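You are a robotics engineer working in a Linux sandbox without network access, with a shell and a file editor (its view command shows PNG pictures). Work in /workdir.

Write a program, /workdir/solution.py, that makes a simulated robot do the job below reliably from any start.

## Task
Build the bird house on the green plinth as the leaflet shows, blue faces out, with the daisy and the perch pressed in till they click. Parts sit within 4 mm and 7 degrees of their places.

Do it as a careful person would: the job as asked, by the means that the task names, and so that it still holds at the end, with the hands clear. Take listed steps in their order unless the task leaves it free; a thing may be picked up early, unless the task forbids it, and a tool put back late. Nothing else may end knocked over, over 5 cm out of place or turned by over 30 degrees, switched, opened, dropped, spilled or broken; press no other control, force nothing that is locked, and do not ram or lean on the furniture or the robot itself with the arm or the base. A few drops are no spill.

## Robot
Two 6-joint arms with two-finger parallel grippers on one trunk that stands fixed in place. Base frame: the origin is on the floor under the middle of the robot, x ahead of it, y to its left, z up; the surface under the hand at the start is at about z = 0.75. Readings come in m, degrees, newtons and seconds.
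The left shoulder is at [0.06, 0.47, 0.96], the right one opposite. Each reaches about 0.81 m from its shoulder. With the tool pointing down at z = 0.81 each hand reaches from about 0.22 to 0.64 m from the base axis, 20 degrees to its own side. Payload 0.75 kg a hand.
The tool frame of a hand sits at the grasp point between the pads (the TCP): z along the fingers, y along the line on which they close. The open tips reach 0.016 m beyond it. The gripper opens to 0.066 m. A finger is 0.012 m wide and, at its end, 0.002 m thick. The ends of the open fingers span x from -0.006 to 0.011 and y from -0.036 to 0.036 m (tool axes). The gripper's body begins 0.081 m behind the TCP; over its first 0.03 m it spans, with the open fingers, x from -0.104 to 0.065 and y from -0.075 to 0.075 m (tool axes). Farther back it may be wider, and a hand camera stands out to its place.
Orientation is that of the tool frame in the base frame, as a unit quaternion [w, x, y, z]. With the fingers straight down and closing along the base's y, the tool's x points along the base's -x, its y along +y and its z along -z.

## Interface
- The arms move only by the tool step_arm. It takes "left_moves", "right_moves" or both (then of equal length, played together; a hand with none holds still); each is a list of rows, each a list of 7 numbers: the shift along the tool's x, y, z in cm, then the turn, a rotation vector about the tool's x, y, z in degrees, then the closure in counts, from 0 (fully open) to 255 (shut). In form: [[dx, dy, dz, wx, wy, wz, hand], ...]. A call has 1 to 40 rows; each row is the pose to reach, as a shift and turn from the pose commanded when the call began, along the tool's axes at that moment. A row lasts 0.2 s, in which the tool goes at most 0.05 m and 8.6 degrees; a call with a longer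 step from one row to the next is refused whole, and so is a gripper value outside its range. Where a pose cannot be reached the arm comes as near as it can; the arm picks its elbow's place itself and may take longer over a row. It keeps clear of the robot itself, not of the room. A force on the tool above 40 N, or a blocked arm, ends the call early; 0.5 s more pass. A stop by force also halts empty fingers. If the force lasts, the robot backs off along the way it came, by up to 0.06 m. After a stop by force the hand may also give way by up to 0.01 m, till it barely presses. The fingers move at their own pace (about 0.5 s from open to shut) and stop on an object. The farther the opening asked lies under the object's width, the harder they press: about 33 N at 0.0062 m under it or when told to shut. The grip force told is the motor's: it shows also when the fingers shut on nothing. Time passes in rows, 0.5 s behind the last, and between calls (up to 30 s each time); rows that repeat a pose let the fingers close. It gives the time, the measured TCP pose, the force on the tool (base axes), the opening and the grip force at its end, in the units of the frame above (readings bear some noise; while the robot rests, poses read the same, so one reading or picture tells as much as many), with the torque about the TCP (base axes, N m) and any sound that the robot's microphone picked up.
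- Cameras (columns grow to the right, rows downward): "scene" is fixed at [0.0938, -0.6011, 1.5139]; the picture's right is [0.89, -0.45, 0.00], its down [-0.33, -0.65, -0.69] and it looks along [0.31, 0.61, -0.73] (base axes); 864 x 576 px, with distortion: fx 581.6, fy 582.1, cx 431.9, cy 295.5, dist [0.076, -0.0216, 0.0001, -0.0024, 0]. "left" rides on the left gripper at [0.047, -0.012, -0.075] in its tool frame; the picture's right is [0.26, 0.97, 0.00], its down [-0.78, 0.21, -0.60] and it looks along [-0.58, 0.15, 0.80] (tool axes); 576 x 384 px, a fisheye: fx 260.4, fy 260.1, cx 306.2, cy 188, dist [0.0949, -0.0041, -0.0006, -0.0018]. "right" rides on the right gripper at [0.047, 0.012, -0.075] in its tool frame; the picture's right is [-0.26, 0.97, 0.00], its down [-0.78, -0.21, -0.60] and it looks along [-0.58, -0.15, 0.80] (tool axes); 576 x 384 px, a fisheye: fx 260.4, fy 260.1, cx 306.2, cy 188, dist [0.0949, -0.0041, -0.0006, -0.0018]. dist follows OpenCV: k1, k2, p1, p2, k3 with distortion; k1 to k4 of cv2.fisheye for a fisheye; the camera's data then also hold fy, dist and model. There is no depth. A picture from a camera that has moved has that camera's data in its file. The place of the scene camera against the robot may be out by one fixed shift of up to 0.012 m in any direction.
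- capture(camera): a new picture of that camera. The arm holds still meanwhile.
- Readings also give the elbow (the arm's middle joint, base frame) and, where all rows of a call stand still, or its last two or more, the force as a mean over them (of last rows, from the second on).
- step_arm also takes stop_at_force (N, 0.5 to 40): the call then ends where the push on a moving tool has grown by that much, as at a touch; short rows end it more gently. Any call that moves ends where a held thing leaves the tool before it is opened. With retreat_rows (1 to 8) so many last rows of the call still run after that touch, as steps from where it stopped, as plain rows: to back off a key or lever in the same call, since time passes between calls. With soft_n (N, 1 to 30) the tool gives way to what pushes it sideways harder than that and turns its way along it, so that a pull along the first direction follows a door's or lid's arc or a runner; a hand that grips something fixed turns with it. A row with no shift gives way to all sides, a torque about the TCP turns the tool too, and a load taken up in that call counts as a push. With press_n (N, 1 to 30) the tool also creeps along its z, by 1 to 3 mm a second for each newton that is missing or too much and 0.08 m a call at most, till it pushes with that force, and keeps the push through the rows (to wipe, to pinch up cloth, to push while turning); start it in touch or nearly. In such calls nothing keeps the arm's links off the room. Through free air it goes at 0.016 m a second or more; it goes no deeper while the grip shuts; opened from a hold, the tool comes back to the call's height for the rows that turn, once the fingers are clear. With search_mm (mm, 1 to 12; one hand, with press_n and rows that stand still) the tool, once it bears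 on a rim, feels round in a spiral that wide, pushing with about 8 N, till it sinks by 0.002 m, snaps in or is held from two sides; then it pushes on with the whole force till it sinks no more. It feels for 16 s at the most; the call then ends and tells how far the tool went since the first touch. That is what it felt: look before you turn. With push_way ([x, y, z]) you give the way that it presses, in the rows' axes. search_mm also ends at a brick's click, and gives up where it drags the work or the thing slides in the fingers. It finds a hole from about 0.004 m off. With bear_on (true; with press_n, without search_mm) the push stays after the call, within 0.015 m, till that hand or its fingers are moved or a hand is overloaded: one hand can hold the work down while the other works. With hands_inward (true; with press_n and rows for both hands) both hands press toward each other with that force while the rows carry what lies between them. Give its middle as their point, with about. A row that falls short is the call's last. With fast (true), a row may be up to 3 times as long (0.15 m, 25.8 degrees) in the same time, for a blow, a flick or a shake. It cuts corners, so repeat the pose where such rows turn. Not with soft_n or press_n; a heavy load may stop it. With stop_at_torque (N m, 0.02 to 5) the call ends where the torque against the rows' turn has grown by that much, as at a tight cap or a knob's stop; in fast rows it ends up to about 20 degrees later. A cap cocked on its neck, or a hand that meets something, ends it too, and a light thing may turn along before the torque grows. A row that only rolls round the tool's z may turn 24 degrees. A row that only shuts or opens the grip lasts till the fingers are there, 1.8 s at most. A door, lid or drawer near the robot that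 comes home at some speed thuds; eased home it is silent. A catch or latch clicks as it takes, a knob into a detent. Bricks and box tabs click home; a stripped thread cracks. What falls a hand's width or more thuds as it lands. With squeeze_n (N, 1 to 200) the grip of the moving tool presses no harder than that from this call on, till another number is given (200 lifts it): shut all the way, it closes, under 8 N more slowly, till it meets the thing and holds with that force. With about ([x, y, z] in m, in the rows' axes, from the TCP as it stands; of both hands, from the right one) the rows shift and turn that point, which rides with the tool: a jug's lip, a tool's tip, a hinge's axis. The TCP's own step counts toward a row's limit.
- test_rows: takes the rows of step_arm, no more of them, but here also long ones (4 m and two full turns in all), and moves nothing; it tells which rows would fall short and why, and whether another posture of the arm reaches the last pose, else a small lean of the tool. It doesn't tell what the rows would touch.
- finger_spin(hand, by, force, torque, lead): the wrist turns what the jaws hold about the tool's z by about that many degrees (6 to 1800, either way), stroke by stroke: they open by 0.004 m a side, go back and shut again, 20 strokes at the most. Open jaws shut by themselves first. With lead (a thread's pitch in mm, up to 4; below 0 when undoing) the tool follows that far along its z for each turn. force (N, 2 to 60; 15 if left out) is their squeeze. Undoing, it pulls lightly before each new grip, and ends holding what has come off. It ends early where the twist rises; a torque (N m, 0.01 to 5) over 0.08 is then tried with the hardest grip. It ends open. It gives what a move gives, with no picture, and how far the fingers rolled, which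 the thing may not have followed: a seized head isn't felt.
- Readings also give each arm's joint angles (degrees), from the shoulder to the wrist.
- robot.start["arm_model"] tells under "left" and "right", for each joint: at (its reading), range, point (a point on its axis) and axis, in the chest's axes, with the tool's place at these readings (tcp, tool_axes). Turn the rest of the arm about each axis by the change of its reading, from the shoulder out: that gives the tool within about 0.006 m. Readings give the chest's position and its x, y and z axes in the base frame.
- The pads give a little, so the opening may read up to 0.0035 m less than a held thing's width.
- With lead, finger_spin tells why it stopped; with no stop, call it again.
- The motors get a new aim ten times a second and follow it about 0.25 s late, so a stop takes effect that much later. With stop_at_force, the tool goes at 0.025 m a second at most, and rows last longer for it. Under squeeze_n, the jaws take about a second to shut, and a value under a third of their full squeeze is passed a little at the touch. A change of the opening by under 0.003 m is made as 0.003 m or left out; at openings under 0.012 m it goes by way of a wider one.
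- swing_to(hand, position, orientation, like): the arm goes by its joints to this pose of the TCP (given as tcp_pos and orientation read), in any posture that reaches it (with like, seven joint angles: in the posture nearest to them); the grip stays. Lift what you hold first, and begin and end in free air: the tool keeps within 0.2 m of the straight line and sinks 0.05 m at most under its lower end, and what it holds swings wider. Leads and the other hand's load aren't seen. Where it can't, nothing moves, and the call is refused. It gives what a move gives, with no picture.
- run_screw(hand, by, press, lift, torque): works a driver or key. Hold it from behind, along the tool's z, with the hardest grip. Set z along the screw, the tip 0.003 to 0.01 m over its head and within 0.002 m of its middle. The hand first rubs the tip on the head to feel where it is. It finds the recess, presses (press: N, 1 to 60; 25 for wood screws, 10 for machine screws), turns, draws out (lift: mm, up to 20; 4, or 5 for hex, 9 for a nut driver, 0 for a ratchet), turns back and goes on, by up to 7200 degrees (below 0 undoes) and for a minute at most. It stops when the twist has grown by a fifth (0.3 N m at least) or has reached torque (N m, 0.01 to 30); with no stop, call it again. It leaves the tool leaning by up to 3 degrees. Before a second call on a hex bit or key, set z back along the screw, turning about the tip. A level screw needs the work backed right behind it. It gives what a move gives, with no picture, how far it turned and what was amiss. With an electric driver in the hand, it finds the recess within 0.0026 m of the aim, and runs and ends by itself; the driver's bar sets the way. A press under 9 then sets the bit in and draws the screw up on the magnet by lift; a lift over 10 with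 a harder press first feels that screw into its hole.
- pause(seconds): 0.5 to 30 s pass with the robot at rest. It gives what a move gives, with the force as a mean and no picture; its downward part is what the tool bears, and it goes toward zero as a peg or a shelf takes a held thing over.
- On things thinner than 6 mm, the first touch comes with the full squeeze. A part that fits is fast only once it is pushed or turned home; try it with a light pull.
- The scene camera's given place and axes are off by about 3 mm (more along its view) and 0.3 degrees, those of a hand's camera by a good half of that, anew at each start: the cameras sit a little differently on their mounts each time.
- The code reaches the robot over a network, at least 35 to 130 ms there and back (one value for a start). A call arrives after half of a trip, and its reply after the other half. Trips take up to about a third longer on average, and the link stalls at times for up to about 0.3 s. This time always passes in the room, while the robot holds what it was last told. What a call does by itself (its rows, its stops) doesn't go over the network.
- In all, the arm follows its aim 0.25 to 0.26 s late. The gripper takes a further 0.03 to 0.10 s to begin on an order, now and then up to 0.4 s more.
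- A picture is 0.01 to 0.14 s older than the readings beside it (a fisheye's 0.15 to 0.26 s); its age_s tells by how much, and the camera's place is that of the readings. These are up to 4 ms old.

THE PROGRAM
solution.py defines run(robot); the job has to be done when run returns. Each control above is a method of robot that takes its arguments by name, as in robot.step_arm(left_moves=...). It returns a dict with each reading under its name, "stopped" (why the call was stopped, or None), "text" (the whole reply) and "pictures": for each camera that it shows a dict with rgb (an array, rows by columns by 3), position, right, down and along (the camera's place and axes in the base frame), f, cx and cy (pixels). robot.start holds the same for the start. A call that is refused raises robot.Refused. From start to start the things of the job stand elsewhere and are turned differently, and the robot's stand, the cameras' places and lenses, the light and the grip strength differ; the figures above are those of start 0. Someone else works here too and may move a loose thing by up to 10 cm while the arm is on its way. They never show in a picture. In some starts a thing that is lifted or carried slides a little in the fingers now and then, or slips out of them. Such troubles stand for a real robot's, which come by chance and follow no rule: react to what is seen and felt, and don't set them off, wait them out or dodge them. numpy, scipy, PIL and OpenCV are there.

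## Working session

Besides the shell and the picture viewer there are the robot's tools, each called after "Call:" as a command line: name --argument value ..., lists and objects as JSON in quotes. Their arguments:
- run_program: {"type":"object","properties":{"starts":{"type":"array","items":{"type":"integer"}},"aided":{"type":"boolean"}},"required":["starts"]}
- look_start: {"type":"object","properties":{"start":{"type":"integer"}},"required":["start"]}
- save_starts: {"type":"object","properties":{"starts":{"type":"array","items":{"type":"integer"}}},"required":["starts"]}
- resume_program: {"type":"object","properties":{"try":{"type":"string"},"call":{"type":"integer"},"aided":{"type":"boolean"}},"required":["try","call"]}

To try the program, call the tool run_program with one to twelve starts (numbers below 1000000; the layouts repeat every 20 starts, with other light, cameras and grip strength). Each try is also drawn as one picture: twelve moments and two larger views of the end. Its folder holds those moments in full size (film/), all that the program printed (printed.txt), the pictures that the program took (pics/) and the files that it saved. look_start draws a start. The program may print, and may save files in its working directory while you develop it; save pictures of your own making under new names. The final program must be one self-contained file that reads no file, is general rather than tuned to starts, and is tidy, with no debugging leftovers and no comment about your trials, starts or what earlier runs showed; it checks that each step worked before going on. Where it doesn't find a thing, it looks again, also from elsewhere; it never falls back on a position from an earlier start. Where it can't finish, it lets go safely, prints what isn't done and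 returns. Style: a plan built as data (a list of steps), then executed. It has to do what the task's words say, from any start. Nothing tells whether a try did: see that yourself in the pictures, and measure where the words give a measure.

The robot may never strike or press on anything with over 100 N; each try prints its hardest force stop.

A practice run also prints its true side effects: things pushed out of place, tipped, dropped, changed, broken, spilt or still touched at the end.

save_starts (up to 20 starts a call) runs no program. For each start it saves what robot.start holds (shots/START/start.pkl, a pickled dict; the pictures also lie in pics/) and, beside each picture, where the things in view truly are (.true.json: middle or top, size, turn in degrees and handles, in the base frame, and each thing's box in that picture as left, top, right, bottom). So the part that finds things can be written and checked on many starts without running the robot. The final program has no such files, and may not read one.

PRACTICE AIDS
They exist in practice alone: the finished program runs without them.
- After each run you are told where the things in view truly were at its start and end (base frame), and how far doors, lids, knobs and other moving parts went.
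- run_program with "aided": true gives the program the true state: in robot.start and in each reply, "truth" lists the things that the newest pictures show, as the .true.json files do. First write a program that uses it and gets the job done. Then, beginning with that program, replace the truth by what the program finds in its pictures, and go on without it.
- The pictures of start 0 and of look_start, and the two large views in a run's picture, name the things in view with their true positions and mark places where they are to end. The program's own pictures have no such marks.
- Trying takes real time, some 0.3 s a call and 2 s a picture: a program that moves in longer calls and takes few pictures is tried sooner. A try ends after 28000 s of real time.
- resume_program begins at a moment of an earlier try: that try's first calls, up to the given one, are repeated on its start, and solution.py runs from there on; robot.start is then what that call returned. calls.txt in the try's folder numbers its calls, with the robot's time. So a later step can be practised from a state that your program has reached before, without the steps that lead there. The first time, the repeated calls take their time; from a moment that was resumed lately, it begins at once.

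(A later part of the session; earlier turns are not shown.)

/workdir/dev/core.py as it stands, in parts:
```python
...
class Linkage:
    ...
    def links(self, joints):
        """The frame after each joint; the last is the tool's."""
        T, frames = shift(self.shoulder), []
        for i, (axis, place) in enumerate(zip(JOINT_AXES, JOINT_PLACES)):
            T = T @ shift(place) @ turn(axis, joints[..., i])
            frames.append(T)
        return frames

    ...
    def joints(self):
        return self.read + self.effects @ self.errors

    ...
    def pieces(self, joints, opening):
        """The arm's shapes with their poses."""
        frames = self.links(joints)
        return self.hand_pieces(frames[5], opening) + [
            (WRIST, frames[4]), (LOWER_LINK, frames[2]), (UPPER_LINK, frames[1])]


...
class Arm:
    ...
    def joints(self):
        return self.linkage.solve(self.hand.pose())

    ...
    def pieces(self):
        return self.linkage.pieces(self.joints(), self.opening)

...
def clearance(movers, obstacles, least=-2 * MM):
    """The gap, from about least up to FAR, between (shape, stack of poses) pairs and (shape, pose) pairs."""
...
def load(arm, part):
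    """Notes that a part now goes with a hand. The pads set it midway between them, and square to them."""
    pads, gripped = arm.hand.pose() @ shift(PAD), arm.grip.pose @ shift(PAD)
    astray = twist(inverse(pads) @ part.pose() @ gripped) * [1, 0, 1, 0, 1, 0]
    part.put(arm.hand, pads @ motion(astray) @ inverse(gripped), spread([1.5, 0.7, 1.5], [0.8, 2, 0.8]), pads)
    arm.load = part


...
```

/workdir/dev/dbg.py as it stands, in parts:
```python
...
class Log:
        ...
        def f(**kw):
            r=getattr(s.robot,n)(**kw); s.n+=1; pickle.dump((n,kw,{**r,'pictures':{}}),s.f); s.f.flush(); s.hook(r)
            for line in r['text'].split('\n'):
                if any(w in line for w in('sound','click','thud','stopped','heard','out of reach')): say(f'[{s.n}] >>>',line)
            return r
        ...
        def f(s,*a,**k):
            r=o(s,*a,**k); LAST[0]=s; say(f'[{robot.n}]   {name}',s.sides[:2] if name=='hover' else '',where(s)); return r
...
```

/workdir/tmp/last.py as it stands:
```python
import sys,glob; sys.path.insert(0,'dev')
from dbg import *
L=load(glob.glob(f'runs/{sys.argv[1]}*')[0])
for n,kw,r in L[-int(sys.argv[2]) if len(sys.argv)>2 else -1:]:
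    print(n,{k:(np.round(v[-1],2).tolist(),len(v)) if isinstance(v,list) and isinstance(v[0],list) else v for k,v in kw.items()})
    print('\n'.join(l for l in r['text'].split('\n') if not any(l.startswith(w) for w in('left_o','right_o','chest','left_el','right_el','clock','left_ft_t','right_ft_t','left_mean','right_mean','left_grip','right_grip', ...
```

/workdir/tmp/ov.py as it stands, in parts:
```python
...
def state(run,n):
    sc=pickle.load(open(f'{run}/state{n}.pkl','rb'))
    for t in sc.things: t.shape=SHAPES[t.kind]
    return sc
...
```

```bash
cd /workdir; cat tmp/g.sh; grep -n -i "trouble\|held up\|reach\|not done\|STEP\|INJECT\|drop" runs/051_start81/out.txt | head -60
```

```text
g () { python3 - "$@" <<'P'
import sys,re
f,a,b=sys.argv[1:4]; n=0
for l in open(f'/workdir/runs/{f}/out.txt'):
    m=re.search(r'\[(\d+)\]',l); n=int(m[1]) if m else n
    if int(a)<=n<=int(b) and ' pic' not in l and 'way_from' not in l: print(re.sub(r' +',' ',l.rstrip()).replace('[ ','[')[:140])
P
}
h () 
{ 
    awk -v a=$2 -v b=$3 '{ if (match($0,/\[[0-9]+\]/)) n=substr($0,RSTART+1,RLENGTH-2)+0; if (n>=a && n<=b) print }' runs/$1/out.txt | grep -v " pic \|   seen\|   hover\|   enter\|   rock\|   push_home\|   F " | sed 's/  */ /g;s/\[ /[/g' | cut -c1-130
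}
1:=== [0] 0s step 0 find the parts cpu 2
56:=== [86] 257s step 1 turn the plinth cpu 67
70:=== [166] 345s step 2 fit a post to the plinth cpu 78
74:  [177] DROP post
86:=== [201] 395s step 2 fit a post to the plinth cpu 85
90:  [211] DROP post
110:=== [243] 452s step 3 fit a post to the plinth cpu 92
133:=== [289] 510s step 4 fit a post to the plinth cpu 98
156:=== [338] 574s step 5 fit a post to the plinth cpu 104
184:=== [397] 663s step 6 fit a wall to the plinth cpu 113
188:  [411] DROP wall
196:=== [427] 694s step 6 fit a wall to the plinth cpu 117
200:  [438] DROP wall
208:=== [453] 719s step 6 fit a wall to the plinth cpu 120
232:=== [500] 785s step 7 fit a wall to the plinth cpu 126
261:=== [565] 887s step 8 fit a plain gable to the plinth cpu 132
265:  [578] DROP plain gable
277:=== [602] 933s step 8 fit a plain gable to the plinth cpu 135
287:[622] >>> left hand out of reach, approached as far as the arm can: row 16 (row 16: the arm would meet the other arm; short by 0.008 m and 1.0 degrees)
288:!!! [624] 967s the left arm was held up: out of reach
290:=== [624] 967s step 8 fit a plain gable to the plinth cpu 139
292:[625] >>> left hand out of reach, approached as far as the arm can: row 1 (row 1: the arm would meet the other arm; short by 0.007 m and 1.0 degrees)
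293:!!! [627] 969s the left arm was held up: out of reach
295:=== [627] 969s step 8 fit a plain gable to the plinth cpu 139
297:[628] >>> left hand out of reach, approached as far as the arm can: row 1 (row 1: the arm would meet the other arm; short by 0.005 m and 1.0 degrees)
298:!!! [630] 971s the left arm was held up: out of reach
300:=== [630] 971s step 8 fit a plain gable to the plinth cpu 140
305:=== [630] 983s step 8 fit a plain gable to the plinth cpu 151
```

```bash
cd /workdir; . tmp/g.sh; g 051_start81 565 700; tail -12 runs/051_start81/out.txt | cut -c1-200; ls runs/051_start81
```

```text
[565] seen [-0.8 0.2 -95.3][-0.3 0.5 0.1] slip [-0.1 -1. -2. ][-0.5 -0.3 0.1] plinth [0.1 -0.1 -0. ]
 final 0.9mm 0.6deg
=== [565] 887s step 8 fit a plain gable to the plinth cpu 132
 [578] DROP plain gable
 [590] 918s check_hold (13s) LEFT BEHIND
!!! [590] 918s the plain gable did not come up with the hand
 [590] 918s recover
 [602] 933s is_there (14s) plain gable True
=== [602] 933s step 8 fit a plain gable to the plinth cpu 135
 [620] 955s check_hold (9s) [0.17 -0.15 -0.29]mm [-0.02 0.36 -0.01]deg
[622] >>> left hand out of reach, approached as far as the arm can: row 16 (row 16: the arm would meet the other arm; short by 0.008 m and 1
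!!! [624] 967s the left arm was held up: out of reach
 [624] 967s recover
=== [624] 967s step 8 fit a plain gable to the plinth cpu 139
[625] >>> left hand out of reach, approached as far as the arm can: row 1 (row 1: the arm would meet the other arm; short by 0.007 m and 1.0
!!! [627] 969s the left arm was held up: out of reach
 [627] 969s recover
=== [627] 969s step 8 fit a plain gable to the plinth cpu 139
[628] >>> left hand out of reach, approached as far as the arm can: row 1 (row 1: the arm would meet the other arm; short by 0.005 m and 1.0
!!! [630] 971s the left arm was held up: out of reach
 [630] 971s recover
=== [630] 971s step 8 fit a plain gable to the plinth cpu 140
 [630] 983s hand_over failed: the left arm has no clear way
!!! [630] 983s the left arm has no clear way
 [630] 983s recover
=== [630] 983s step 8 fit a plain gable to the plinth cpu 151
 [632] 1008s hand_over failed: the right arm has no clear way
!!! [632] 1008s the right arm has no clear way
 [632] 1008s recover
[633] >>> stopped in row 2 (left hand): the force on the tool changed by as much as was asked (hand on the other arm); the commanded pose no
[636] >>> heard: thud
LEFT [8, 9, 10, 11, 12, 13, 14]
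 post 0.7mm 0.8deg
 post 0.1mm 0.3deg
 post 0.2mm 0.1deg
 post 0.2mm 0.3deg
 wall 0.9mm 0.4deg
 wall 1.0mm 0.6deg
  [632] 1008s hand_over failed: the right arm has no clear way
!!! [632] 1008s the right arm has no clear way
  [632] 1008s recover
[633] >>> stopped in row 2 (left hand): the force on the tool changed by as much as was asked (hand on the other arm); the commanded pose now lies on the row's line, as far along as the tool got
[636] >>> heard: thud
LEFT [8, 9, 10, 11, 12, 13, 14]
  post 0.7mm 0.8deg
  post 0.1mm 0.3deg
  post 0.2mm 0.1deg
  post 0.2mm 0.3deg
  wall 0.9mm 0.4deg
  wall 1.0mm 0.6deg
calls.txt
film
film.png
follow.pkl
log.pkl
out.txt
pics
printed.txt
solution.py
state0.pkl
state166.pkl
state189.pkl
state201.pkl
state243.pkl
state289.pkl
state338.pkl
state397.pkl
state413.pkl
state427.pkl
state440.pkl
state453.pkl
state500.pkl
state565.pkl
state590.pkl
state602.pkl
state624.pkl
state627.pkl
state630.pkl
state632.pkl
state86.pkl
```

```bash
cd /workdir; cat tmp/ov.py | head -40; grep -h "would meet" runs/0[345]*/out.txt | cut -c1-170 | head -30; cat > tmp/a1.py <<'P'
import sys; sys.path[:0]=['.','dev','tmp']
import numpy as np
np.set_printoptions(precision=3,suppress=True,linewidth=150)
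from ov import state
import core as c
for n in (602,624,627,630):
    s=state('051_start81',n)
    sc=s[0] if isinstance(s,tuple) else s
    print(n)
    for a in sc.arms:
        print(a.name,a.joints()/c.DEG,[f[:3,3] for f in a.linkage.links(a.joints())][2::1], a.load and a.load.kind)
    L,R=sc.arms
    for i,(sh,T) in enumerate(L.pieces()):
        print(i,[round(float(c.clearance([(sh,T[None])],[p],-0.05)[0]*1000)) for p in R.pieces()])
P
python3 tmp/a1.py
```

```text
import sys,glob,json; sys.path.insert(0,'dev')
from dbg import *
from PIL import Image
def pics(run):
    calls=[int(l.split()[0]) for l in open(run+'/calls.txt') if l.split()[-1]=='capture']
    fs=sorted((f for f in glob.glob(run+'/pics/*.png') if '/000_' not in f),key=lambda f:int(f.split('/')[-1].split('_')[0]))
    assert len(fs)<=len(calls),(len(fs),len(calls)); calls=calls[-len(fs):] if glob.glob(run+'/state0.pkl')==[] else calls
    return dict(zip(calls,fs))
def pic(f):
    j=json.load(open(f[:-4]+'.json')); j['rgb']=np.array(Image.open(f).convert('RGB')); return j
def state(run,n):
    sc=pickle.load(open(f'{run}/state{n}.pkl','rb'))
    for t in sc.things: t.shape=SHAPES[t.kind]
    return sc
if __name__=='__main__':
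    # ov.py RUN STATE [crop x0 y0 x1 y1]: overlays on the last picture of each camera before that state
    run=glob.glob('runs/'+sys.argv[1]+'*')[0]; n=int(sys.argv[2]); Pm=pics(run); sc=state(run,n); out=[]
    for arm in sc.arms:
        k=max(k for k in Pm if k<=n and arm.name in Pm[k].split('/')[-1]); print(k,Pm[k])
        out.append(overlay(sc,View(pic(Pm[k]),arm.cast),arm,sc=1.5))
    cv2.imwrite('tmp/a.jpg',np.hstack(out))
[1485] >>> right hand out of reach, approached as far as the arm can: row 6 (row 6: the arm would meet the other arm; short by 0.005 m and 2.0 degrees)
[1486] >>> right hand out of reach, approached as far as the arm can: row 11 (row 11: the arm would meet the other arm; short by 0.009 m and 2.0 degrees)
[1488] >>> right hand out of reach, approached as far as the arm can: row 1 (row 1: the arm would meet the other arm; short by 0.02 m and 6.0 degrees)
[1490] >>> right hand out of reach, approached as far as the arm can: row 1 (row 1: the arm would meet the other arm; short by 0.02 m and 6.0 degrees)
[622] >>> left hand out of reach, approached as far as the arm can: row 16 (row 16: the arm would meet the other arm; short by 0.008 m and 1.0 degrees)
[625] >>> left hand out of reach, approached as far as the arm can: row 1 (row 1: the arm would meet the other arm; short by 0.007 m and 1.0 degrees)
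[628] >>> left hand out of reach, approached as far as the arm can: row 1 (row 1: the arm would meet the other arm; short by 0.005 m and 1.0 degrees)Traceback (most recent call last):
  File "/workdir/tmp/a1.py", line 7, in <module>
    s=state('051_start81',n)
  File "/workdir/tmp/ov.py", line 12, in state
    sc=pickle.load(open(f'{run}/state{n}.pkl','rb'))
                   ~~~~^^^^^^^^^^^^^^^^^^^^^^^^^^^^
FileNotFoundError: [Errno 2] No such file or directory: '051_start81/state602.pkl'
```

```bash
cd /workdir; sed -i "s/state('051_start81'/state('runs\/051_start81'/" tmp/a1.py; python3 tmp/a1.py; python3 tmp/last.py 051_start81 14 2>&1 | cut -c1-600 | head -40
```

```text
602
left [-45.17  -2.7  114.32  25.56  48.15 -43.04] [array([0.09, 0.44, 1.26]), array([0.29, 0.24, 1.15]), array([0.29, 0.24, 1.15]), array([0.39, 0.23, 0.98])] None
right [  0.24 -32.   127.96   0.02  70.24   0.33] [array([-0.05, -0.47,  1.25]), array([ 0.25, -0.47,  1.21]), array([ 0.25, -0.47,  1.21]), array([ 0.3 , -0.47,  1.02])] None
0 [32, 32, 32, 32, 32, 32]
1 [32, 32, 32, 32, 32, 32]
2 [32, 32, 32, 32, 32, 32]
3 [32, 32, 32, 32, 32, 32]
4 [32, 32, 32, 32, 32, 32]
5 [32, 32, 32, 32, 32, 32]
624
left [-61.1   17.55  78.5   12.6   51.61 -44.39] [array([0.13, 0.34, 1.23]), array([0.28, 0.08, 1.2 ]), array([0.28, 0.08, 1.2 ]), array([0.36, 0.  , 1.03])] plain gable
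right [ 52.92  46.69  59.07  48.54  25.93 -29.73] [array([ 0.22, -0.26,  1.12]), array([ 0.39, -0.03,  1.04]), array([ 0.39, -0.03,  1.04]), array([0.43, 0.13, 0.94])] None
0 [31, 32, 32, 32, 29, 32]
1 [22, 32, 32, -5, 14, 32]
2 [31, 32, 32, -3, 7, 32]
3 [32, 32, 32, 32, 32, 32]
4 [32, 32, 32, 32, 32, 32]
5 [32, 32, 32, 32, 32, 32]
627
left [-60.96  17.65  78.35  12.53  51.5  -43.97] [array([0.13, 0.34, 1.23]), array([0.28, 0.08, 1.2 ]), array([0.28, 0.08, 1.2 ]), array([0.36, 0.  , 1.03])] plain gable
right [ 52.82  46.64  59.05  48.23  25.97 -29.42] [array([ 0.22, -0.26,  1.12]), array([ 0.39, -0.03,  1.04]), array([ 0.39, -0.03,  1.04]), array([0.43, 0.13, 0.94])] None
0 [30, 32, 32, 32, 29, 32]
1 [21, 32, 32, -5, 15, 32]
2 [31, 32, 32, -3, 7, 32]
3 [32, 32, 32, 32, 32, 32]
4 [32, 32, 32, 32, 32, 32]
5 [32, 32, 32, 32, 32, 32]
630
left [-60.8   18.    77.74  12.36  51.83 -44.04] [array([0.13, 0.34, 1.23]), array([0.28, 0.08, 1.2 ]), array([0.28, 0.08, 1.2 ]), array([0.36, 0.  , 1.03])] plain gable
right [ 52.57  46.61  59.09  48.56  26.15 -29.84] [array([ 0.22, -0.26,  1.12]), array([ 0.39, -0.04,  1.04]), array([ 0.39, -0.04,  1.04]), array([0.44, 0.13, 0.94])] None
0 [31, 32, 32, 32, 29, 32]
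1 [20, 32, 32, -5, 16, 32]
2 [30, 32, 32, -3, 7, 32]
3 [32, 32, 32, 32, 32, 32]
4 [32, 32, 32, 32, 32, 32]
5 [32, 32, 32, 32, 32, 32]
swing_to {'hand': 'right', 'position': [0.4525790264759245, 0.12972949126862385, 0.9695549084037072], 'orientation': [0.3496987113338215, -0.3229324535884278, 0.7857556362937748, 0.3949854702940191], 'like': [52.2, 46.2, 0.0, 59.8, 51.8, 21.4, -32.3]}
left_tcp_pos: [0.3646, -0.0005, 1.0326]
left_ft_force: [-1.3, 1.3, -2.1]
left_width: 0.0049
left_joint angles: [61.2, 18.2, 0.0, 77.9, -15.1, 50.5, 43.1]
right_tcp_pos: [0.4509, 0.1283, 0.947]
right_ft_force: [-0.4, -0.6, -0.7]
right_width: 0.066
right_joint angles: [52.2, 46.2, 0.0, 59.8, 51.8, 21.6, -32.4]
step_arm {'left_moves': ([9.3, -3.6, -15.7, 20.52, 23.53, -34.98, 255.0], 17)}
left_tcp_pos: [0.2068, 0.0543, 1.1122]
left_ft_force: [3.8, -6.6, 2.2]
left_width: 0.0049
left_joint angles: [62.3, -6.4, 0.0, 96.1, 22.3, 56.7, 57.5]
right_tcp_pos: [0.451, 0.1284, 0.949]
right_ft_force: [-0.2, 0.9, 0.6]
right_width: 0.066
right_joint angles: [52.2, 46.1, 0.0, 59.6, 51.9, 21.7, -32.4]
step_arm {'left_moves': ([-23.52, 8.21, 11.08, 4.8, 8.46, -72.58, 255.0], 16)}
left_tcp_pos: [0.4111, 0.026, 0.9986]
left_ft_force: [-5.1, -2.4, 22.1]
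left_width: 0.0059
left_joint angles: [37.7, 25.7, 0.0, 80.2, 54.5, 57.4, 82.3]
right_tcp_pos: [0.487, 0.0984, 0.9228]
right_ft_force: [5.4, -0.7, -16.5]
right_width: 0.066
right_joint angles: [48.5, 47.6, 0.0, 60.6, 50.6, 21.7, -36.2]
step_arm {'left_moves': ([-14.46, 5.74, 16.57, -2.4, 5.02, 0.67, 255.0], 17), 'stop_at_force': 8}
left_tcp_pos: [0.4078, 0.0264, 0.995]
left_ft_force: [-2.4, -0.6, 0.0]
left_width: 0.0052
left_joint angles: [37.2, 25.9, 0.0, 81.9, 58.2, 57.6, 78.7]
right_tcp_pos: [0.4859, 0.0972, 0.9176]
right_ft_force: [-6.1, -5.7, 0.0]
right_width: 0.066
right_joint angles: [48.5, 47.8, 0.0, 60.8, 50.2, 21.9, -35.9]
the right forearm leant on something, up to 6 N
stopped in row 2 (left hand): the force on the tool changed by as much as was asked (hand on the other arm); the commanded pose now lies on the row's line, as far along as the tool got
swing_to {'hand': 'left', 'position': [0.4084064393793657, 0.02514207060212406, 1.010077278481078], 'orientation': [-0.3122926489469744, -0.4938639181855331, 0.7362729014017676, -0.3412827953318743], 'like': [37.2, 25.9, 0.0, 81.9, 58.2, 57.6, 78.7]}
left_tcp_pos: [0.407, 0.0264, 0.9952]
```

View /workdir/runs/051_start81/film.png

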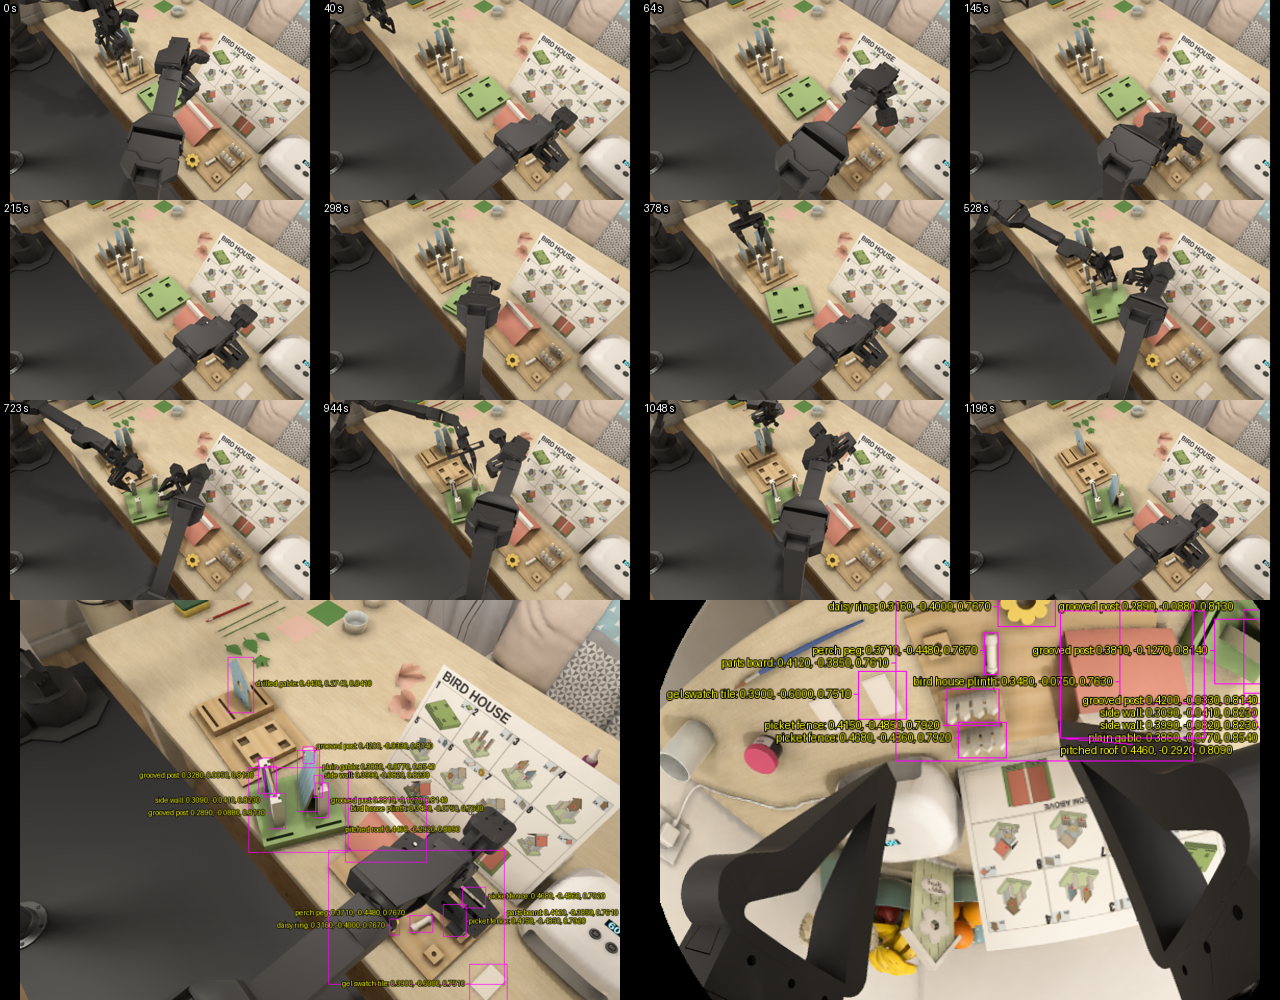

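```bash
cd /workdir; cat src/80_fitting.py src/82_pressing.py
```

```text
# ------------------------------------------------------------------------------------ fitting parts
# The arms are less exact than the fits. So a part goes in tilted, one corner first: that corner is
# pushed into the opening's corner, and the part is then wiggled upright.

@dataclass
class Fit:
    """How a kind of part enters its opening. Pairs are along the part's x and y, in millimetres and degrees."""
    depth: float
    corner: tuple
    tilt: tuple
    inset: tuple
    sink: float
    wiggle: float
    sideways: float = 1.0
    grooved: bool = False


FITS = {
    "post": Fit(20, (11, 11), (8, 8), (3.5, 3.5), 2.6, 2),
    "wall": Fit(95, (43, 3), (0, 12), (0, 2.2), 1.0, 1, grooved=True),
    "plain gable": Fit(95, (43, 3), (3, 12), (1, 2.2), 1.0, 1, grooved=True),
    "drilled gable": Fit(95, (43, 3), (3, 12), (1, 2.2), 1.0, 1, grooved=True),
    "fence": Fit(20, (30, 3), (5, 12), (3, 2.2), 0.9, 1.5),
    "perch": Fit(5, (2.8, 2.8), (9, 9), (2.7, 2.7), 3, 3, 2),
    "daisy": Fit(5, (9.2, 9.2), (5, 5), (2.7, 2.7), 3.5, 3, 2),
    "roof": Fit(6, (50, 50), (0, 0), (0, 0), 5, 0.5),
}


def measure(scene, arm, seat, part):
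    """Looks anew at the house, a seat's base and a part, with both cameras."""
    plinth, = scene.all("plinth")
    for thing in [plinth, *(thing for thing in scene.things if thing.parent is plinth)]:
        thing.unsettle()
    if part is arm.load:
        part.unsettle(np.clip(length(part.local[:3, 3] - PAD) / 0.05, 0.3, 1))
    photos = scene.observe(scene.arms, [seat.base, part])
    for thing in (seat.base, part):
        if not shown(photos, thing):
            raise Missing(thing)


@dataclass
class Seat:
    """Where a part belongs on another thing."""
    base: Thing
    local: np.ndarray

    def pose(self):
        return self.base.pose() @ self.local

    def error(self, part):
        """How far a part's middle is from its place here, and by what angle it is turned."""
        T = self.pose()
        if part.kind in SNAPPING:
            return apart(T, part.pose())[0], length(T[:3, 2] - part.pose()[:3, 2])
        ways, angles = apart(T @ SYMMETRIES.get(part.kind, SAME[None]), part.pose(), part.shape.middle)
        return ways[angles.argmin()], angles.min()

    def withdraw(self, arm):
        """Draws a held part straight back if it is in this seat or close before it."""
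        place, clear = (inverse(self.pose()) @ arm.load.pose())[:3, 3], FITS[arm.load.kind].depth * MM + 0.025
        if length(place[:2]) < 0.02 and -0.02 < place[2] < clear - 0.005:
            arm.move(shift((clear - place[2]) * self.pose()[:3, 2]) @ arm.hand.pose(), 0.008)


class Entry:
    """The way of a held part into its seat, by one of its corners. Heights count from the seat."""

    def __init__(self, arm, seat, sides):
        self.arm, self.part, self.seat = arm, arm.load, seat
        self.fit = fit = FITS[self.part.kind]
        self.sides, self.rim = np.array([*sides, 0]), fit.depth * MM
        self.corner, self.inset = (self.sides * [*pair, 0] * MM for pair in (fit.corner, fit.inset))
        self.tilt = self.sides * [*fit.tilt, 0] * DEG
        # Posts give way to a push along a panel, and its far edge would then miss its groove.
        self.firm = Y if fit.grooved else X + Y

    def target(self, height, tilt=0.0, inset=0.0, yaw=0.0):
        return (self.seat.pose() @ shift(height * Z - inset * self.inset)
                @ turn(np.cross(Z, tilt * self.tilt), 1, self.corner) @ turn(Z, yaw * DEG, self.corner))

    def heights(self):
        """How high the leading corner and the opposite one are."""
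        return carry(inverse(self.target(0)) @ self.part.pose(), np.array([self.corner, -self.corner]))[:, 2]

    def offset(self):
        """How far the part's end is off the opening's axis."""
        return length((inverse(self.target(0)) @ self.part.pose())[:2, 3])

    def inside(self):
        return self.heights().max() < self.rim - 1.5 * MM and self.offset() < (8 if self.fit.grooved else 6) * MM

    def joints(self, poses):
        return self.arm.linkage.solve(np.array(poses) @ inverse(self.part.local))

    def postures(self):
        return self.joints([self.target(self.rim + 0.015, 1, 1), self.target(self.rim, 1),
                            self.target(self.rim), self.target(self.rim / 2), self.target(0)])

    def press(self, poses, sideways, down):
        force = self.firm * np.sign(self.tilt) * sideways - down * Z
        self.arm.press(poses, self.target(0)[:3, :3] @ force)

    def wiggle(self, start, end, tilts, sideways, down):
        yaws = self.fit.wiggle * np.array([0.5, 1, 0.5, -0.3, -1, -0.5, 0.3, 0])
        heights, tilts = np.linspace(start, end, 9)[1:], np.linspace(*tilts, 9)[1:]
        self.press([self.target(h, tilt * self.firm, 0, yaw) for h, tilt, yaw in zip(heights, tilts, yaws)], sideways, down)

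    def hover(self):
        arm, grip = self.arm, inverse(self.part.local)
        if self.heights().min() < self.rim + 3 * MM:
            rise = self.target(0)[:3, 2] * (self.rim + 6 * MM - self.heights().min())
            arm.move(shift(rise) @ arm.hand.pose(), 0.005)
        arm.move(self.target(self.rim + 4 * MM, 1, 1) @ grip, 0.005, 1.2 * MM, carry(self.part.local, self.corner[None])[0])

    def enter(self):
        floor = self.rim - self.fit.sink * MM
        for down in (1, 3, 5):
            self.press(between(self.part.pose(), self.target(floor, 1, 1), 3), 0, down)
            if self.heights()[0] < floor + 0.6 * MM:
                break
        if self.fit.grooved:
            self.press(between(self.part.pose(), self.target(floor, Y, Y - X), 4), 0, 1)
        for tilts in ((1, 1), (1, 0.66), (0.66, 0.33), (0.33, 0), (0, 0)):
            floor = max(0, min(floor, self.heights()[0] - MM))
            self.wiggle(floor, floor, tilts, self.fit.sideways, 1)

    def rock(self):
        """Leans a panel to and fro with its posts, so that an edge that rides on a groove's lip drops in."""
        height = self.heights().mean()
        leans = np.array([1, 2, 3, 3, 2, 0.5, -1, -2, -3, -3, -2, -1, 0]) * DEG
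        self.press([self.target(height) @ turn(X, lean, -(height + 0.012) * Z) for lean in leans], 0, 0)

    def push_down(self, end):
        stalls = 0
        while self.heights()[0] > end + 0.8 * MM and stalls < 3:
            height = self.heights()[0]
            step = min(height - end, np.clip(0.7 * (self.rim - height), 0.003, 0.012))
            if stalls:
                self.wiggle(height, height - min(step, 0.003), (0, 0), 0, 1 + 3 * stalls)
            else:
                self.press([self.target(h) for h in np.linspace(height, height - step, 4)[1:]], 0, 2)
            stalls = stalls + 1 if height - self.heights()[0] < 0.3 * min(step, 0.004) else 0

    def push_home(self):
        if self.fit.grooved:
            self.push_down(0.038)
            self.rock()
        self.push_down(0)
        self.arm.ease()


def entries(scene, arm, seat):
    """The ways by which the held part can go in, the handiest first.

    A round part leads with its upper rim: the gable then rides up on it and centres itself.
    """
    options = [(sides, 0) for sides in product((1, -1), repeat=2)]
    if arm.load.kind in SNAPPING:
        up = np.arctan2(*seat.pose()[2, 1::-1]) / DEG
        options = [(arc(0, 0, np.sqrt(2), [up + angle])[0], abs(angle) / 30) for angle in (0, 20, -20, 60, -60, 120, -120, 180)]
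    room, ways = Passage(arm, scene.fixtures(), arm.opening), []
    for sides, cost in options:
        postures = (way := Entry(arm, seat, sides)).postures()
        ways.append((cost + strain(postures).max() + 4 * np.exp(-room.gaps(postures[:2]).min().clip(-0.1) / 0.004), way))
    ways.sort(key=lambda way: way[0])
    if ways[0][0] > 50:
        raise Trouble(f"the {arm.load.kind} cannot be tilted over its place")
    return [way for cost, way in ways if cost < ways[0][0] + 1.5]


def approach(scene, entry):
    """Brings the held part before its opening."""
    if entry.offset() > 0.012 or entry.heights().min() > entry.rim + 0.03:
        scene.go(entry.arm, entry.joints([entry.target(entry.rim + 0.02, 1, 1)])[0])


def swept(ways):
    """The room that the working arm needs for these entries."""
    arm = ways[0].arm
    room = [piece for way in ways for joints in way.postures() for piece in arm.linkage.pieces(joints, arm.grip.opening)[:5]]
    return room + [(arm.load.shape, ways[0].target(height)) for height in (0, ways[0].rim + 0.015)]


def watch(scene, ways, before):
    """Brings the free hand's camera to the opening, out of the working arm's way, and looks."""
    entry, arm = ways[0], ways[0].arm
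    corners = level(rectangle(0, 0, *np.multiply(entry.fit.corner, 2) + 2), -1) * MM
    places = carry(np.array([entry.target(entry.rim + 3 * MM), entry.part.pose()]), corners).reshape(-1, 3)
    distance = 0.11 + 2 * length(entry.corner)
    before.append(scene.face(scene.other(arm), places.mean(0), distance, [entry.part], before, places, swept(ways), steep=0))
    measure(scene, arm, entry.seat, entry.part)


def insert(scene, arm, seat):
    """Works the held part into its seat on the plinth.

    A part that sticks deep in is let go, to be taken anew: a pull on it would lift the house.
    """
    before = []
    arm.load.homes.append(seat)
    approach(scene, entries(scene, arm, seat)[0])
    for attempt in range(10):
        if attempt % 3 == 0:
            watch(scene, entries(scene, arm, seat), before)
        ways = entries(scene, arm, seat)
        entry = ways[attempt % len(ways)]
        stuck = entry.inside() and attempt and attempt % 2 == 0
        if stuck and entry.heights().max() < entry.rim - 0.025:
            return
        if stuck or not entry.inside():
            entry.hover()
            entry.enter()
            arm.ease()
            measure(scene, arm, seat, arm.load)
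        if entry.inside():
            entry.push_home()
            measure(scene, arm, seat, arm.load)
            if max(entry.heights().mean(), entry.offset()) < (3.8 if attempt else 3) * MM:
                return
    raise Trouble(f"the {arm.load.kind} does not go in")


def leave(scene, arm, seat):
    """Lets go of a part in its seat, and sees that it stays."""
    part = arm.load
    M = inverse(seat.pose()) @ part.pose()
    spin, fall = (heading(M), 0) if part.kind in SNAPPING else (0, max(M[2, 3] - 2 * MM, 0) / 2)
    part.put(seat.base, seat.pose() @ shift(fall * Z) @ turn(Z, spin), spread([0.5, 0.5, 0.5 + fall / MM], [0.7, 0.7, 3 if spin else 0.7]))
    let_go(arm)
    measure(scene, arm, seat, part)
# ---------------------------------------------------------------------------------------- push fits
# The house is too light to stand against the push. So the free hand takes a gable by its top, bears
# down on it and pushes back.

PUSHES = range(6, 31, 3)


def counter(push):
    """The force of the steadying hand against a push."""
    return -24 * Z - 0.45 * push


def steadying(scene, ways):
    """A gable, and a grip by which the free hand can hold it while the other works on these entries.

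    The robot keeps the arms' commands apart, and these lie well beyond the hands when they push.
    """
    arm, holder, hole = ways[0].arm, scene.other(ways[0].arm), ways[0].target(0)
    push, joints = -24 * hole[:3, 2], ways[0].joints([hole])[0]
    give = arm.give(joints, push, hole[:3, 3])
    reserved = [piece for share in (0, 0.5, 1) for piece in arm.linkage.pieces(joints + share * give, arm.opening)[:5]]
    needed, options = swept(ways), []
    for gable in scene.all("drilled gable") + scene.all("plain gable"):
        grips = GRIPS[gable.kind]
        costs = holding_costs(scene.fixtures(gable), holder, grips, gable.pose()[None]) + grips.cost
        for index in zip(*np.nonzero(np.isfinite(costs))):
            grip = grips[index]
            hands = gable.pose() @ rising(grip.pose, 0, -grip.standoff)
            joints = holder.linkage.solve(hands)
            pushing = joints[0] + holder.give(joints[0], counter(push), hands[0, :3, 3])
            if Passage(holder, needed, grip.opening).gaps(joints).min() > 0.01:
                gap = Passage(holder, reserved, grip.width).gaps(np.array([joints[0], pushing])).min()
                options.append((costs[index] + 6 * np.exp(-gap / 0.012), gable, grip))
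    if not options:
        raise Trouble(f"the {holder.name} hand finds no place to hold the house")
    return min(options, key=lambda option: option[0])[1:]


def press_home(scene, entry):
    """Pushes harder step by step, till the part clicks or skids."""
    arm, holder, heard = entry.arm, scene.other(entry.arm), scene.clicks
    way, start = -entry.target(0)[:3, 2], entry.part.pose()

    def push(force):
        holder.bear(counter(force * way))
        arm.press([entry.part.pose() @ shift(-MM * Z)] * 2, force * way)

    for force in PUSHES:
        push(force)
        moved = (inverse(start) @ entry.part.pose())[:3, 3]
        if scene.clicks > heard or moved[2] < -0.022 or length(moved[:2]) > 0.005:
            break
    push(force / 3)


def try_entry(scene, entry):
    """Brings the part into its hole and presses, while the other hand holds the house."""
    arm, holder, (plinth,) = entry.arm, scene.other(entry.arm), scene.all("plinth")
    holder.bear(counter(-PUSHES[0] * entry.target(0)[:3, 2]))
    measure(scene, arm, entry.seat, entry.part)
    stand = holder.hand.pose() @ shift(PAD)
    with suppress(Trouble):
        entry.hover()
        entry.enter()
        if entry.offset() < 6 * MM:
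            press_home(scene, entry)
    arm.ease()
    slid = (holder.hand.pose() @ shift(PAD) - stand)[:3, 3] * [1, 1, 0]
    plinth.put(scene.table, shift(slid) @ plinth.pose(), SLIDE)


def press_in(scene, arm, seat):
    """Presses the held part into its hole in the gable till it is heard to click."""
    before, heard = [], scene.clicks
    approach(scene, entries(scene, arm, seat)[0])
    for _ in range(2):
        for _ in range(2):
            watch(scene, entries(scene, arm, seat), before)
        ways = entries(scene, arm, seat)
        ways[0].hover()
        pinch(scene, scene.other(arm), *steadying(scene, ways))
        for entry in (ways * 3)[:3]:
            if scene.clicks == heard:
                try_entry(scene, entry)
        let_go(scene.other(arm))
        if scene.clicks > heard:
            return
    raise Trouble(f"the {arm.load.kind} does not click in")
```

```bash
cd /workdir; cat src/72_search.py src/74_survey.py src/79_plinth.py
```

```text
# -------------------------------------------------------------------------------- looking for things

def lying(height, *turns):
    return [shift(height * MM * Z) @ T for T in turns]


QUARTERS = turn(Z, np.arange(4) * 90 * DEG)
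# How each loose part can rest on a level surface, and after how many degrees it looks the same.
RESTS = {
    "roof": ([SAME], 180),
    "daisy": ([SAME, *lying(17, turn(X, np.pi))], 45),
    "perch": (lying(7.7, UPRIGHT), 360),
    "post": ([SAME, *lying(11, *UPRIGHT @ QUARTERS)], 360),
    **{kind: (lying(3, UPRIGHT, UPRIGHT.T), 360) for kind in ("wall", "plain gable", "drilled gable", "fence")},
}
PERCH_BLOCK = shift(np.array([120, -66, 16]) * MM)
TABLE_EDGE = 0.2


def ground(scene, thing, centre, reach, step):
    """A grid of the places within reach of a centre where a thing could lie."""
    xy = centre[:2] + np.array([*product(*(np.arange(-r, r, step) for r in np.broadcast_to(reach, 2)))])
    places = np.c_[xy, np.full(len(xy), scene.table.pose()[2, 3])]
    heights, tops = np.arange(1, 40, 2) * MM, np.zeros(len(xy))
    for other in scene.things if thing.kind in RESTS else ():
        if other.known and other is not thing:
            gaps = other.shape.distance(carry(inverse(other.pose()), places[:, None] + heights[:, None] * Z))
            top = np.where(gaps < ROUGH[other.kind], np.inf, 0) if other.kind in ROUGH else (gaps < 0) * (heights + MM)
            tops = np.maximum(tops, top.max(1))
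    return (places + tops.clip(0, 1)[:, None] * Z)[(tops < 0.035) & (xy[:, 0] > TABLE_EDGE)]


def resting_poses(scene, thing, centre, reach):
    """The ways in which a thing may rest within reach of a centre, and how far off the best may be."""
    rests, period = RESTS.get(thing.kind, ([SAME], 360))
    step = 0.003 + 0.06 * thing.shape.size
    angle = min(15 * DEG, 1.5 * step / thing.shape.size)
    centred = [shift(-carry(T, thing.shape.middle[None])[0] * [1, 1, 0]) @ T for T in rests]
    turns = (turn(Z, np.arange(0, period * DEG, angle))[:, None] @ np.array(centred)).reshape(-1, 4, 4)
    poses = (shift(ground(scene, thing, centre, reach, step))[:, None] @ turns).reshape(-1, 4, 4)
    deviations = np.r_[step / 2, step / 2, 0.002, 8 * DEG, 8 * DEG, angle / 2]
    return poses, deviations * (1 if thing.kind in RESTS else LEVEL)


def axes_of(shape, T):
    """The base frame's axes, at the middle of a shape."""
    return shift(carry(T, shape.middle[None])[..., 0, :])


def evidence(shape, T, deviations, sights):
    """Fits a shape near pose T in several pictures: the total score, and the poses of the good fits."""
    into = adjoint(inverse(T) @ axes_of(shape, T))
    covariance = into * np.square(deviations + spread(1.5, 0.4)) @ into.T
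    fits = [(view.fit(shape, eye @ T, eye @ T, covariance, screens, (5, 3.5, 2.5, 2)), eye) for view, eye, screens in sights]
    good = sorted((fit for fit in fits if fit[0].good), key=lambda fit: -fit[0].score)
    return sum(match.score for match, _ in fits), [inverse(eye) @ match.pose for match, eye in good]


def search(scene, thing, photos, centre, reach, shape=None):
    """The places where pictures seem to show a thing at rest, as (score, good fits), the best first."""
    shape = shape or thing.shape
    poses, deviations = resting_poses(scene, thing, centre, reach)
    if not len(poses):
        return []
    sights = [photo.sight(scene.in_sight(thing)) for photo in photos]

    def scatter(poses):
        axes = axes_of(shape, poses)
        return axes @ motion(scene.dice.normal(size=(len(poses), 6)) * deviations) @ inverse(axes) @ poses

    count = 24 if shape.size < 0.1 else 8
    guesses = [*shortlist(shape, poses, sights, count, 0.012 + 0.03 * shape.size, scatter)]
    guesses += [board.pose() @ PERCH_BLOCK for board in scene.all("right board") if thing.kind == "perch"]
    places = []
    for score, fits in sorted((evidence(shape, T, deviations, sights) for T in guesses), key=lambda find: -find[0]):
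        if fits and all(apart(fits[0], other[0], shape.middle)[0] > shape.size for _, other in places):
            places.append((score, fits))
    return places


def set_down(scene, thing, T, doubt=3):
    """Notes that a thing rests at about pose T. A loose part may lie askew on an edge."""
    thing.homes = []
    if thing.shape.round:
        T = T @ turn(Z, np.arctan2(-T[2, 0], T[2, 1]))
    if thing.kind in RESTS:
        thing.put(scene.table, T, spread(doubt, doubt * 0.05 / thing.shape.size), axes_of(thing.shape, T))
    else:
        flat = shift([*T[:2, 3], scene.table.pose()[2, 3]]) @ turn(Z, heading(T))
        thing.put(scene.table, flat, spread(doubt, doubt / 2) * LEVEL)


def look_round(scene, point, distance, count, things=(), arm=None, places=None, doubtful=()):
    """Pictures from several sides of things or places about a point, by default with the nearer arm."""
    arm, before, photos = arm or scene.arms[int(point[1] < 0)], [], []
    scene.park(scene.other(arm))
    for _ in range(count):
        before.append(scene.face(arm, point, distance, things, before, places))
        photos += scene.observe([arm], doubtful)
    return photos


def look_further(scene, thing, photos, centre, reach):
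    """Pictures of the places that the pictures so far show least."""
    places = ground(scene, thing, centre, reach, 0.02) + 0.008 * Z
    if not len(places):
        raise Trouble(f"the {thing.kind} is off the table")
    looks, distance = np.zeros(len(places)), 0.17 + 14 * thing.shape.size ** 2
    for view, eye, screens in (photo.sight(scene.in_sight(thing)) for photo in photos):
        points = carry(eye, places)
        looks += view.visible(points, screens) * np.minimum(1, (1.25 * distance / length(points)) ** 3)
    near = length(places[:, None] - places) < 0.08
    need = 0.4 ** looks * np.exp(-length(places[:, :2] - centre[:2]) / np.max(reach))
    best = np.argmax(near @ need * scene.dice.uniform(0.7, 1, len(places)))
    wanted = scene.dice.choice(places, 60, p=need * near[best] / (need @ near[best]))
    return look_round(scene, wanted.mean(0), distance, 2, places=wanted)


def locate(scene, thing, centre, reach, photos=(), shape=None):
    """Finds a thing on the table, if need be with more pictures. A small one is then seen from close by."""
    photos, thing.known, refuted, small = list(photos), False, [], thing.shape.size < 0.1
    for attempt in range(10):
        if attempt or not photos:
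            photos += look_further(scene, thing, photos, centre, reach)
        latest = photos[-2 if small and attempt else -8:]
        finds = [(score, fits, carry(fits[0], thing.shape.middle[None])[0])
                 for score, fits in search(scene, thing, latest, centre, reach, shape) if score > 2.5]
        for score, fits, middle in [find for find in finds if all(length(find[2] - place) > 0.02 for place in refuted)][:2]:
            if small:
                close = look_round(scene, middle, 0.11 + thing.shape.size, 3, places=carry(fits[0], thing.shape.spots[::8]))
                score, fits = (search(scene, thing, close, middle, 0.015) or [(0, [])])[0]
                refuted.append(middle)
            if score > 8 and len(fits) > 1:
                return set_down(scene, thing, fits[0])
    raise Trouble(f"the {thing.kind} is nowhere to be seen")
# ------------------------------------------------------------------------------------ the first look

def at(x, y, z, degrees=0):
    return shift(np.array([x, y, z]) * MM) @ turn(Z, degrees * DEG)


WORKPLACE = np.array([0.4, 0, TABLE_HEIGHT])
PANELS = ("wall", "wall", "drilled gable", "plain gable")
RACKS = {"left board": [("post", at(*xy, 13)) for xy in POST_RACK] + [("wall", at(*xy, 13)) for xy in PANEL_RACK],
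         "right board": [("fence", at(*xy, 13)) for xy in FENCE_RACK]}


def calibrate(scene, arm, plinth):
    """Learns the arm's errors and the light's hue from views of the plinth, which is found on the way."""
    before, photos = [], []
    for attempt in range(10):
        point = plinth.middle() if plinth.known else WORKPLACE + scene.dice.normal(size=3) * [0.02, 0.04, 0] * attempt
        before.append(scene.face(arm, point, 0.36, [plinth] * plinth.known, before[-3:]))
        photo, = scene.observe([arm])
        if not plinth.known:
            for score, fits in search(scene, plinth, [photo], point, 0.2)[:1]:
                if score > 7:
                    set_down(scene, plinth, fits[0], doubt=25)
                    scene.learn(photo, plinth, scene.match(photo, plinth))
        if photo.shows(plinth) and photo.matches[plinth].edges > 120:
            cells = photo.view.patches(plinth.shape, photo.matches[plinth].pose, scene.screens(arm, plinth))[0]
            arm.cast = np.median(photo.view.hues[cells], axis=0) - PAINTS[GREEN][:2]
            photos.append(photo)
        if len(photos) == 3:
            return photos
    raise Trouble(f"the {arm.name} camera does not see the plinth")


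def tell_apart(scene, photos, board, parts, places, turns):
    """Settles which of the parts stands at which place of a rack, and which way round."""
    scores = {}
    for (i, place), kind in product(enumerate(places), {part.kind for part in parts}):
        sights = [photo.sight(scene.in_sight(parts[i])) for photo in photos]
        tries = [(evidence(SHAPES[kind], board.pose() @ place @ T, spread(0.5, 1.5), sights)[0], T) for T in turns]
        scores[i, kind] = max(tries, key=lambda scored: scored[0])
    best = max(permutations(parts), key=lambda order: sum(scores[i, part.kind][0] for i, part in enumerate(order)))
    for i, part in enumerate(best):
        part.put(board, board.pose() @ places[i] @ scores[i, part.kind][1], spread(0.5, [2.5, 1, 1]))


def survey(scene):
    """Finds the plinth, then everything around it."""
    scene.things, scene.unseen = [], [(UNSEEN, SAME)]
    plinth, (left, right), photos = scene.add("plinth"), scene.arms, {}
    for arm in scene.arms:
        arm.anchor()
    for arm, side in ((left, 1), (right, -1)):
        scene.park(scene.other(arm))
        photos[arm] = calibrate(scene, arm, plinth)
        photos[arm] += look_round(scene, plinth.middle() + 0.28 * side * Y, 0.36, 3, arm=arm)
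    photos[right] += look_round(scene, plinth.middle() + [0.13, -0.45, 0], 0.4, 2, arm=right)
    centre, boards = plinth.middle(), {}
    locate(scene, scene.add("roof"), centre - 0.25 * Y, 0.2, photos[right])
    for arm, side, (kind, rack) in zip(scene.arms, (1, -1), RACKS.items()):
        board = boards[arm] = scene.add(kind)
        laden = board.shape.joined([(SHAPES[kind], T) for kind, T in rack])
        locate(scene, board, centre + 0.28 * side * Y, 0.13, photos[arm], laden)
        for (kind, T), panel in zip(rack, PANELS * 2):
            scene.add(panel if kind == "wall" else kind).put(board, board.pose() @ T, spread(0.5, [2.5, 1, 1]))
    for kind, offset in (("leaflet", (0.25, -0.23, 0)), ("lamp", (0.2, -0.55, 0))):
        thing = scene.add(kind)
        for _, fits in search(scene, thing, photos[right], centre + offset, 0.15)[:1]:
            set_down(scene, thing, fits[0])
    scene.unseen = [(STREWN, SAME), (SHAPES["perch"], boards[right].pose() @ PERCH_BLOCK)]
    for kind, reach in (("daisy", 0.2), ("perch", 0.22)):
        locate(scene, scene.add(kind), boards[right].middle() - 0.06 * Y, reach, photos[right][-6:])
    scene.unseen = []
    board, places = boards[left], [T for _, T in RACKS["left board"]]
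    parts = [thing for thing in scene.things if thing.parent is board]
    for which, turns in ((slice(0, 4), QUARTERS), (slice(4, 8), QUARTERS[::2])):
        middle = np.mean([part.middle() for part in parts[which]], axis=0)
        close = look_round(scene, middle, 0.2, 3, parts[which], left)
        tell_apart(scene, close, board, parts[which], places[which], turns)
# -------------------------------------------------------------------------------- turning the plinth
# The arms are stiff along their reach and soft across it. So the plinth is first turned till the
# house's front looks toward the arm that will press the daisy in.

FRONT = at(0, -35, 26)
FRAMEWORK = [("post", at(-50, 65, 6, -90)), ("post", at(50, 65, 6, 180)), ("post", at(-50, -35, 6)), ("post", at(50, -35, 6, 90)),
             ("wall", at(-50, 15, 26, -90)), ("wall", at(50, 15, 26, 90)),
             ("plain gable", at(0, 65, 26, 180)), ("drilled gable", FRONT)]
PERCH_HOLE, DAISY_HOLE = at(0, 2, 25) @ UPRIGHT, at(0, 2, 70) @ UPRIGHT
SOCKET_GRIPS = Grip(*map(np.array, zip(*pinches(34, X, -Z, [(np.sign(x) * 78, y, 22) for x, y in SOCKETS], range(-20, 21, 10), 0, TIP))))


def on_table(scene, x, y, yaws):
    return shift([x, y, scene.table.pose()[2, 3]]) @ turn(Z, yaws)


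def turning(start, end):
    """Headings in short steps, the shorter way round."""
    angle = wrapped(end - start)
    return start + np.linspace(0, angle, int(abs(angle) / (7 * DEG)) + 2)


def best_stand(scene):
    """The pose of the plinth that suits the work best, among those that it can be turned to."""
    (plinth,), (daisy,), boards = scene.all("plinth"), scene.all("daisy"), scene.all("left board") + scene.all("right board")
    arm, grips, stands = scene.arms[int(daisy.middle()[1] < plinth.middle()[1])], GRIPS["daisy"], []
    things = [thing for thing in scene.things if thing.known and thing is not plinth]
    around = [(thing.shape, thing.pose()) for thing in things]
    staying = scene.fixtures(plinth, daisy, *(thing for thing in things if thing.kind in dict(FRAMEWORK)))
    picks = holding_costs(scene.fixtures(daisy), arm, grips, lifting(daisy)).min(1).clip(0, 3 * HAND_OVER)
    x0, y0, _ = np.mean([board.middle() for board in boards], axis=0)
    for x, askew in product(x0 + np.arange(-0.06, 0.07, 0.02), np.arange(-30, 46, 15) * DEG):
        yaw = np.arctan2(*([x, y0, 0] - arm.linkage.shoulder)[1::-1]) - 90 * DEG + askew
        ys, yaws = y0 + np.arange(-0.04, 0.04, 0.003), turning(heading(plinth.pose()), yaw)
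        sweeps = np.array([shift(4 * MM * Z) @ on_table(scene, x, y, yaws) for y in ys])
        gaps = clearance([(plinth.shape, sweeps.reshape(-1, 4, 4))], around, -FAR).reshape(len(ys), -1)
        rooms = (np.exp(-gaps.min(1) / 0.004) + 2 * np.exp(-gaps[:, -1] / 0.006)) / 2
        T = on_table(scene, x, ys[rooms.argmin()], yaw)
        house = [(plinth.shape, T)] + [(SHAPES[kind], T @ seat) for kind, seat in FRAMEWORK]
        seats = holding_costs(staying + house, arm, grips, rising(T @ FRONT @ DAISY_HOLE, 0, 0.02)).min(1)
        stands.append(((picks + seats).min() + rooms.min() + (askew / (30 * DEG)) ** 2 + 25 * abs(x - 0.365), T))
    return min(stands, key=lambda stand: stand[0])[1]


def stroke(scene, plinth, track):
    """An arm, a grip, and as much of a track as the arm can slide the plinth along."""
    for strokes in range(1, 5):
        part = track[:len(track) // strokes + 1]
        costs = np.array([holding_costs(scene.fixtures(plinth), arm, SOCKET_GRIPS, part) for arm in scene.arms])
        costs += 3 * (1 + SOCKET_GRIPS.pose[:, 2, 2]) ** 0.5
        if costs.min() < 2.5 + strokes:
            i, k = np.unravel_index(costs.argmin(), costs.shape)
            return scene.arms[i], SOCKET_GRIPS[k], part
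    raise Trouble("neither hand can move the plinth")


def drag(arm, track):
    """Slides the load along a track. The soft waist is led by as much as it lags."""
    lead = np.zeros(6)
    for joints in arm.linkage.solve(track @ inverse(arm.load.local)):
        lead[0] = np.clip(lead[0] + 0.7 * arm.follow(joints[None], lead, relax=False)[0], -4 * DEG, 4 * DEG)


def turn_plinth(scene):
    (plinth,), goal = scene.all("plinth"), best_stand(scene)
    for _ in range(7):
        review(scene)
        start = plinth.pose()
        way, angle = apart(start, goal)
        if way < 0.012 and angle < 6 * DEG:
            return
        turns = on_table(scene, *goal[:2, 3], turning(heading(start), heading(goal)))
        arm, grip, track = stroke(scene, plinth, np.r_[[start], between(start, turns[0], int(way / 0.01) + 1), turns])
        take(scene, arm, plinth, grip)
        try:
            drag(arm, track[1:])
        finally:
            set_down(scene, plinth, plinth.pose())
            let_go(arm)
        for thing in scene.things:
            if thing.parent is scene.table:
                thing.loosen(SLIDE, axes_of(thing.shape, thing.pose()))
        sight_of(scene, arm, plinth)
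        look_round(scene, plinth.middle(), 0.3, 2, [plinth], arm, doubtful=[plinth])
    raise Trouble("the plinth does not come round")
```

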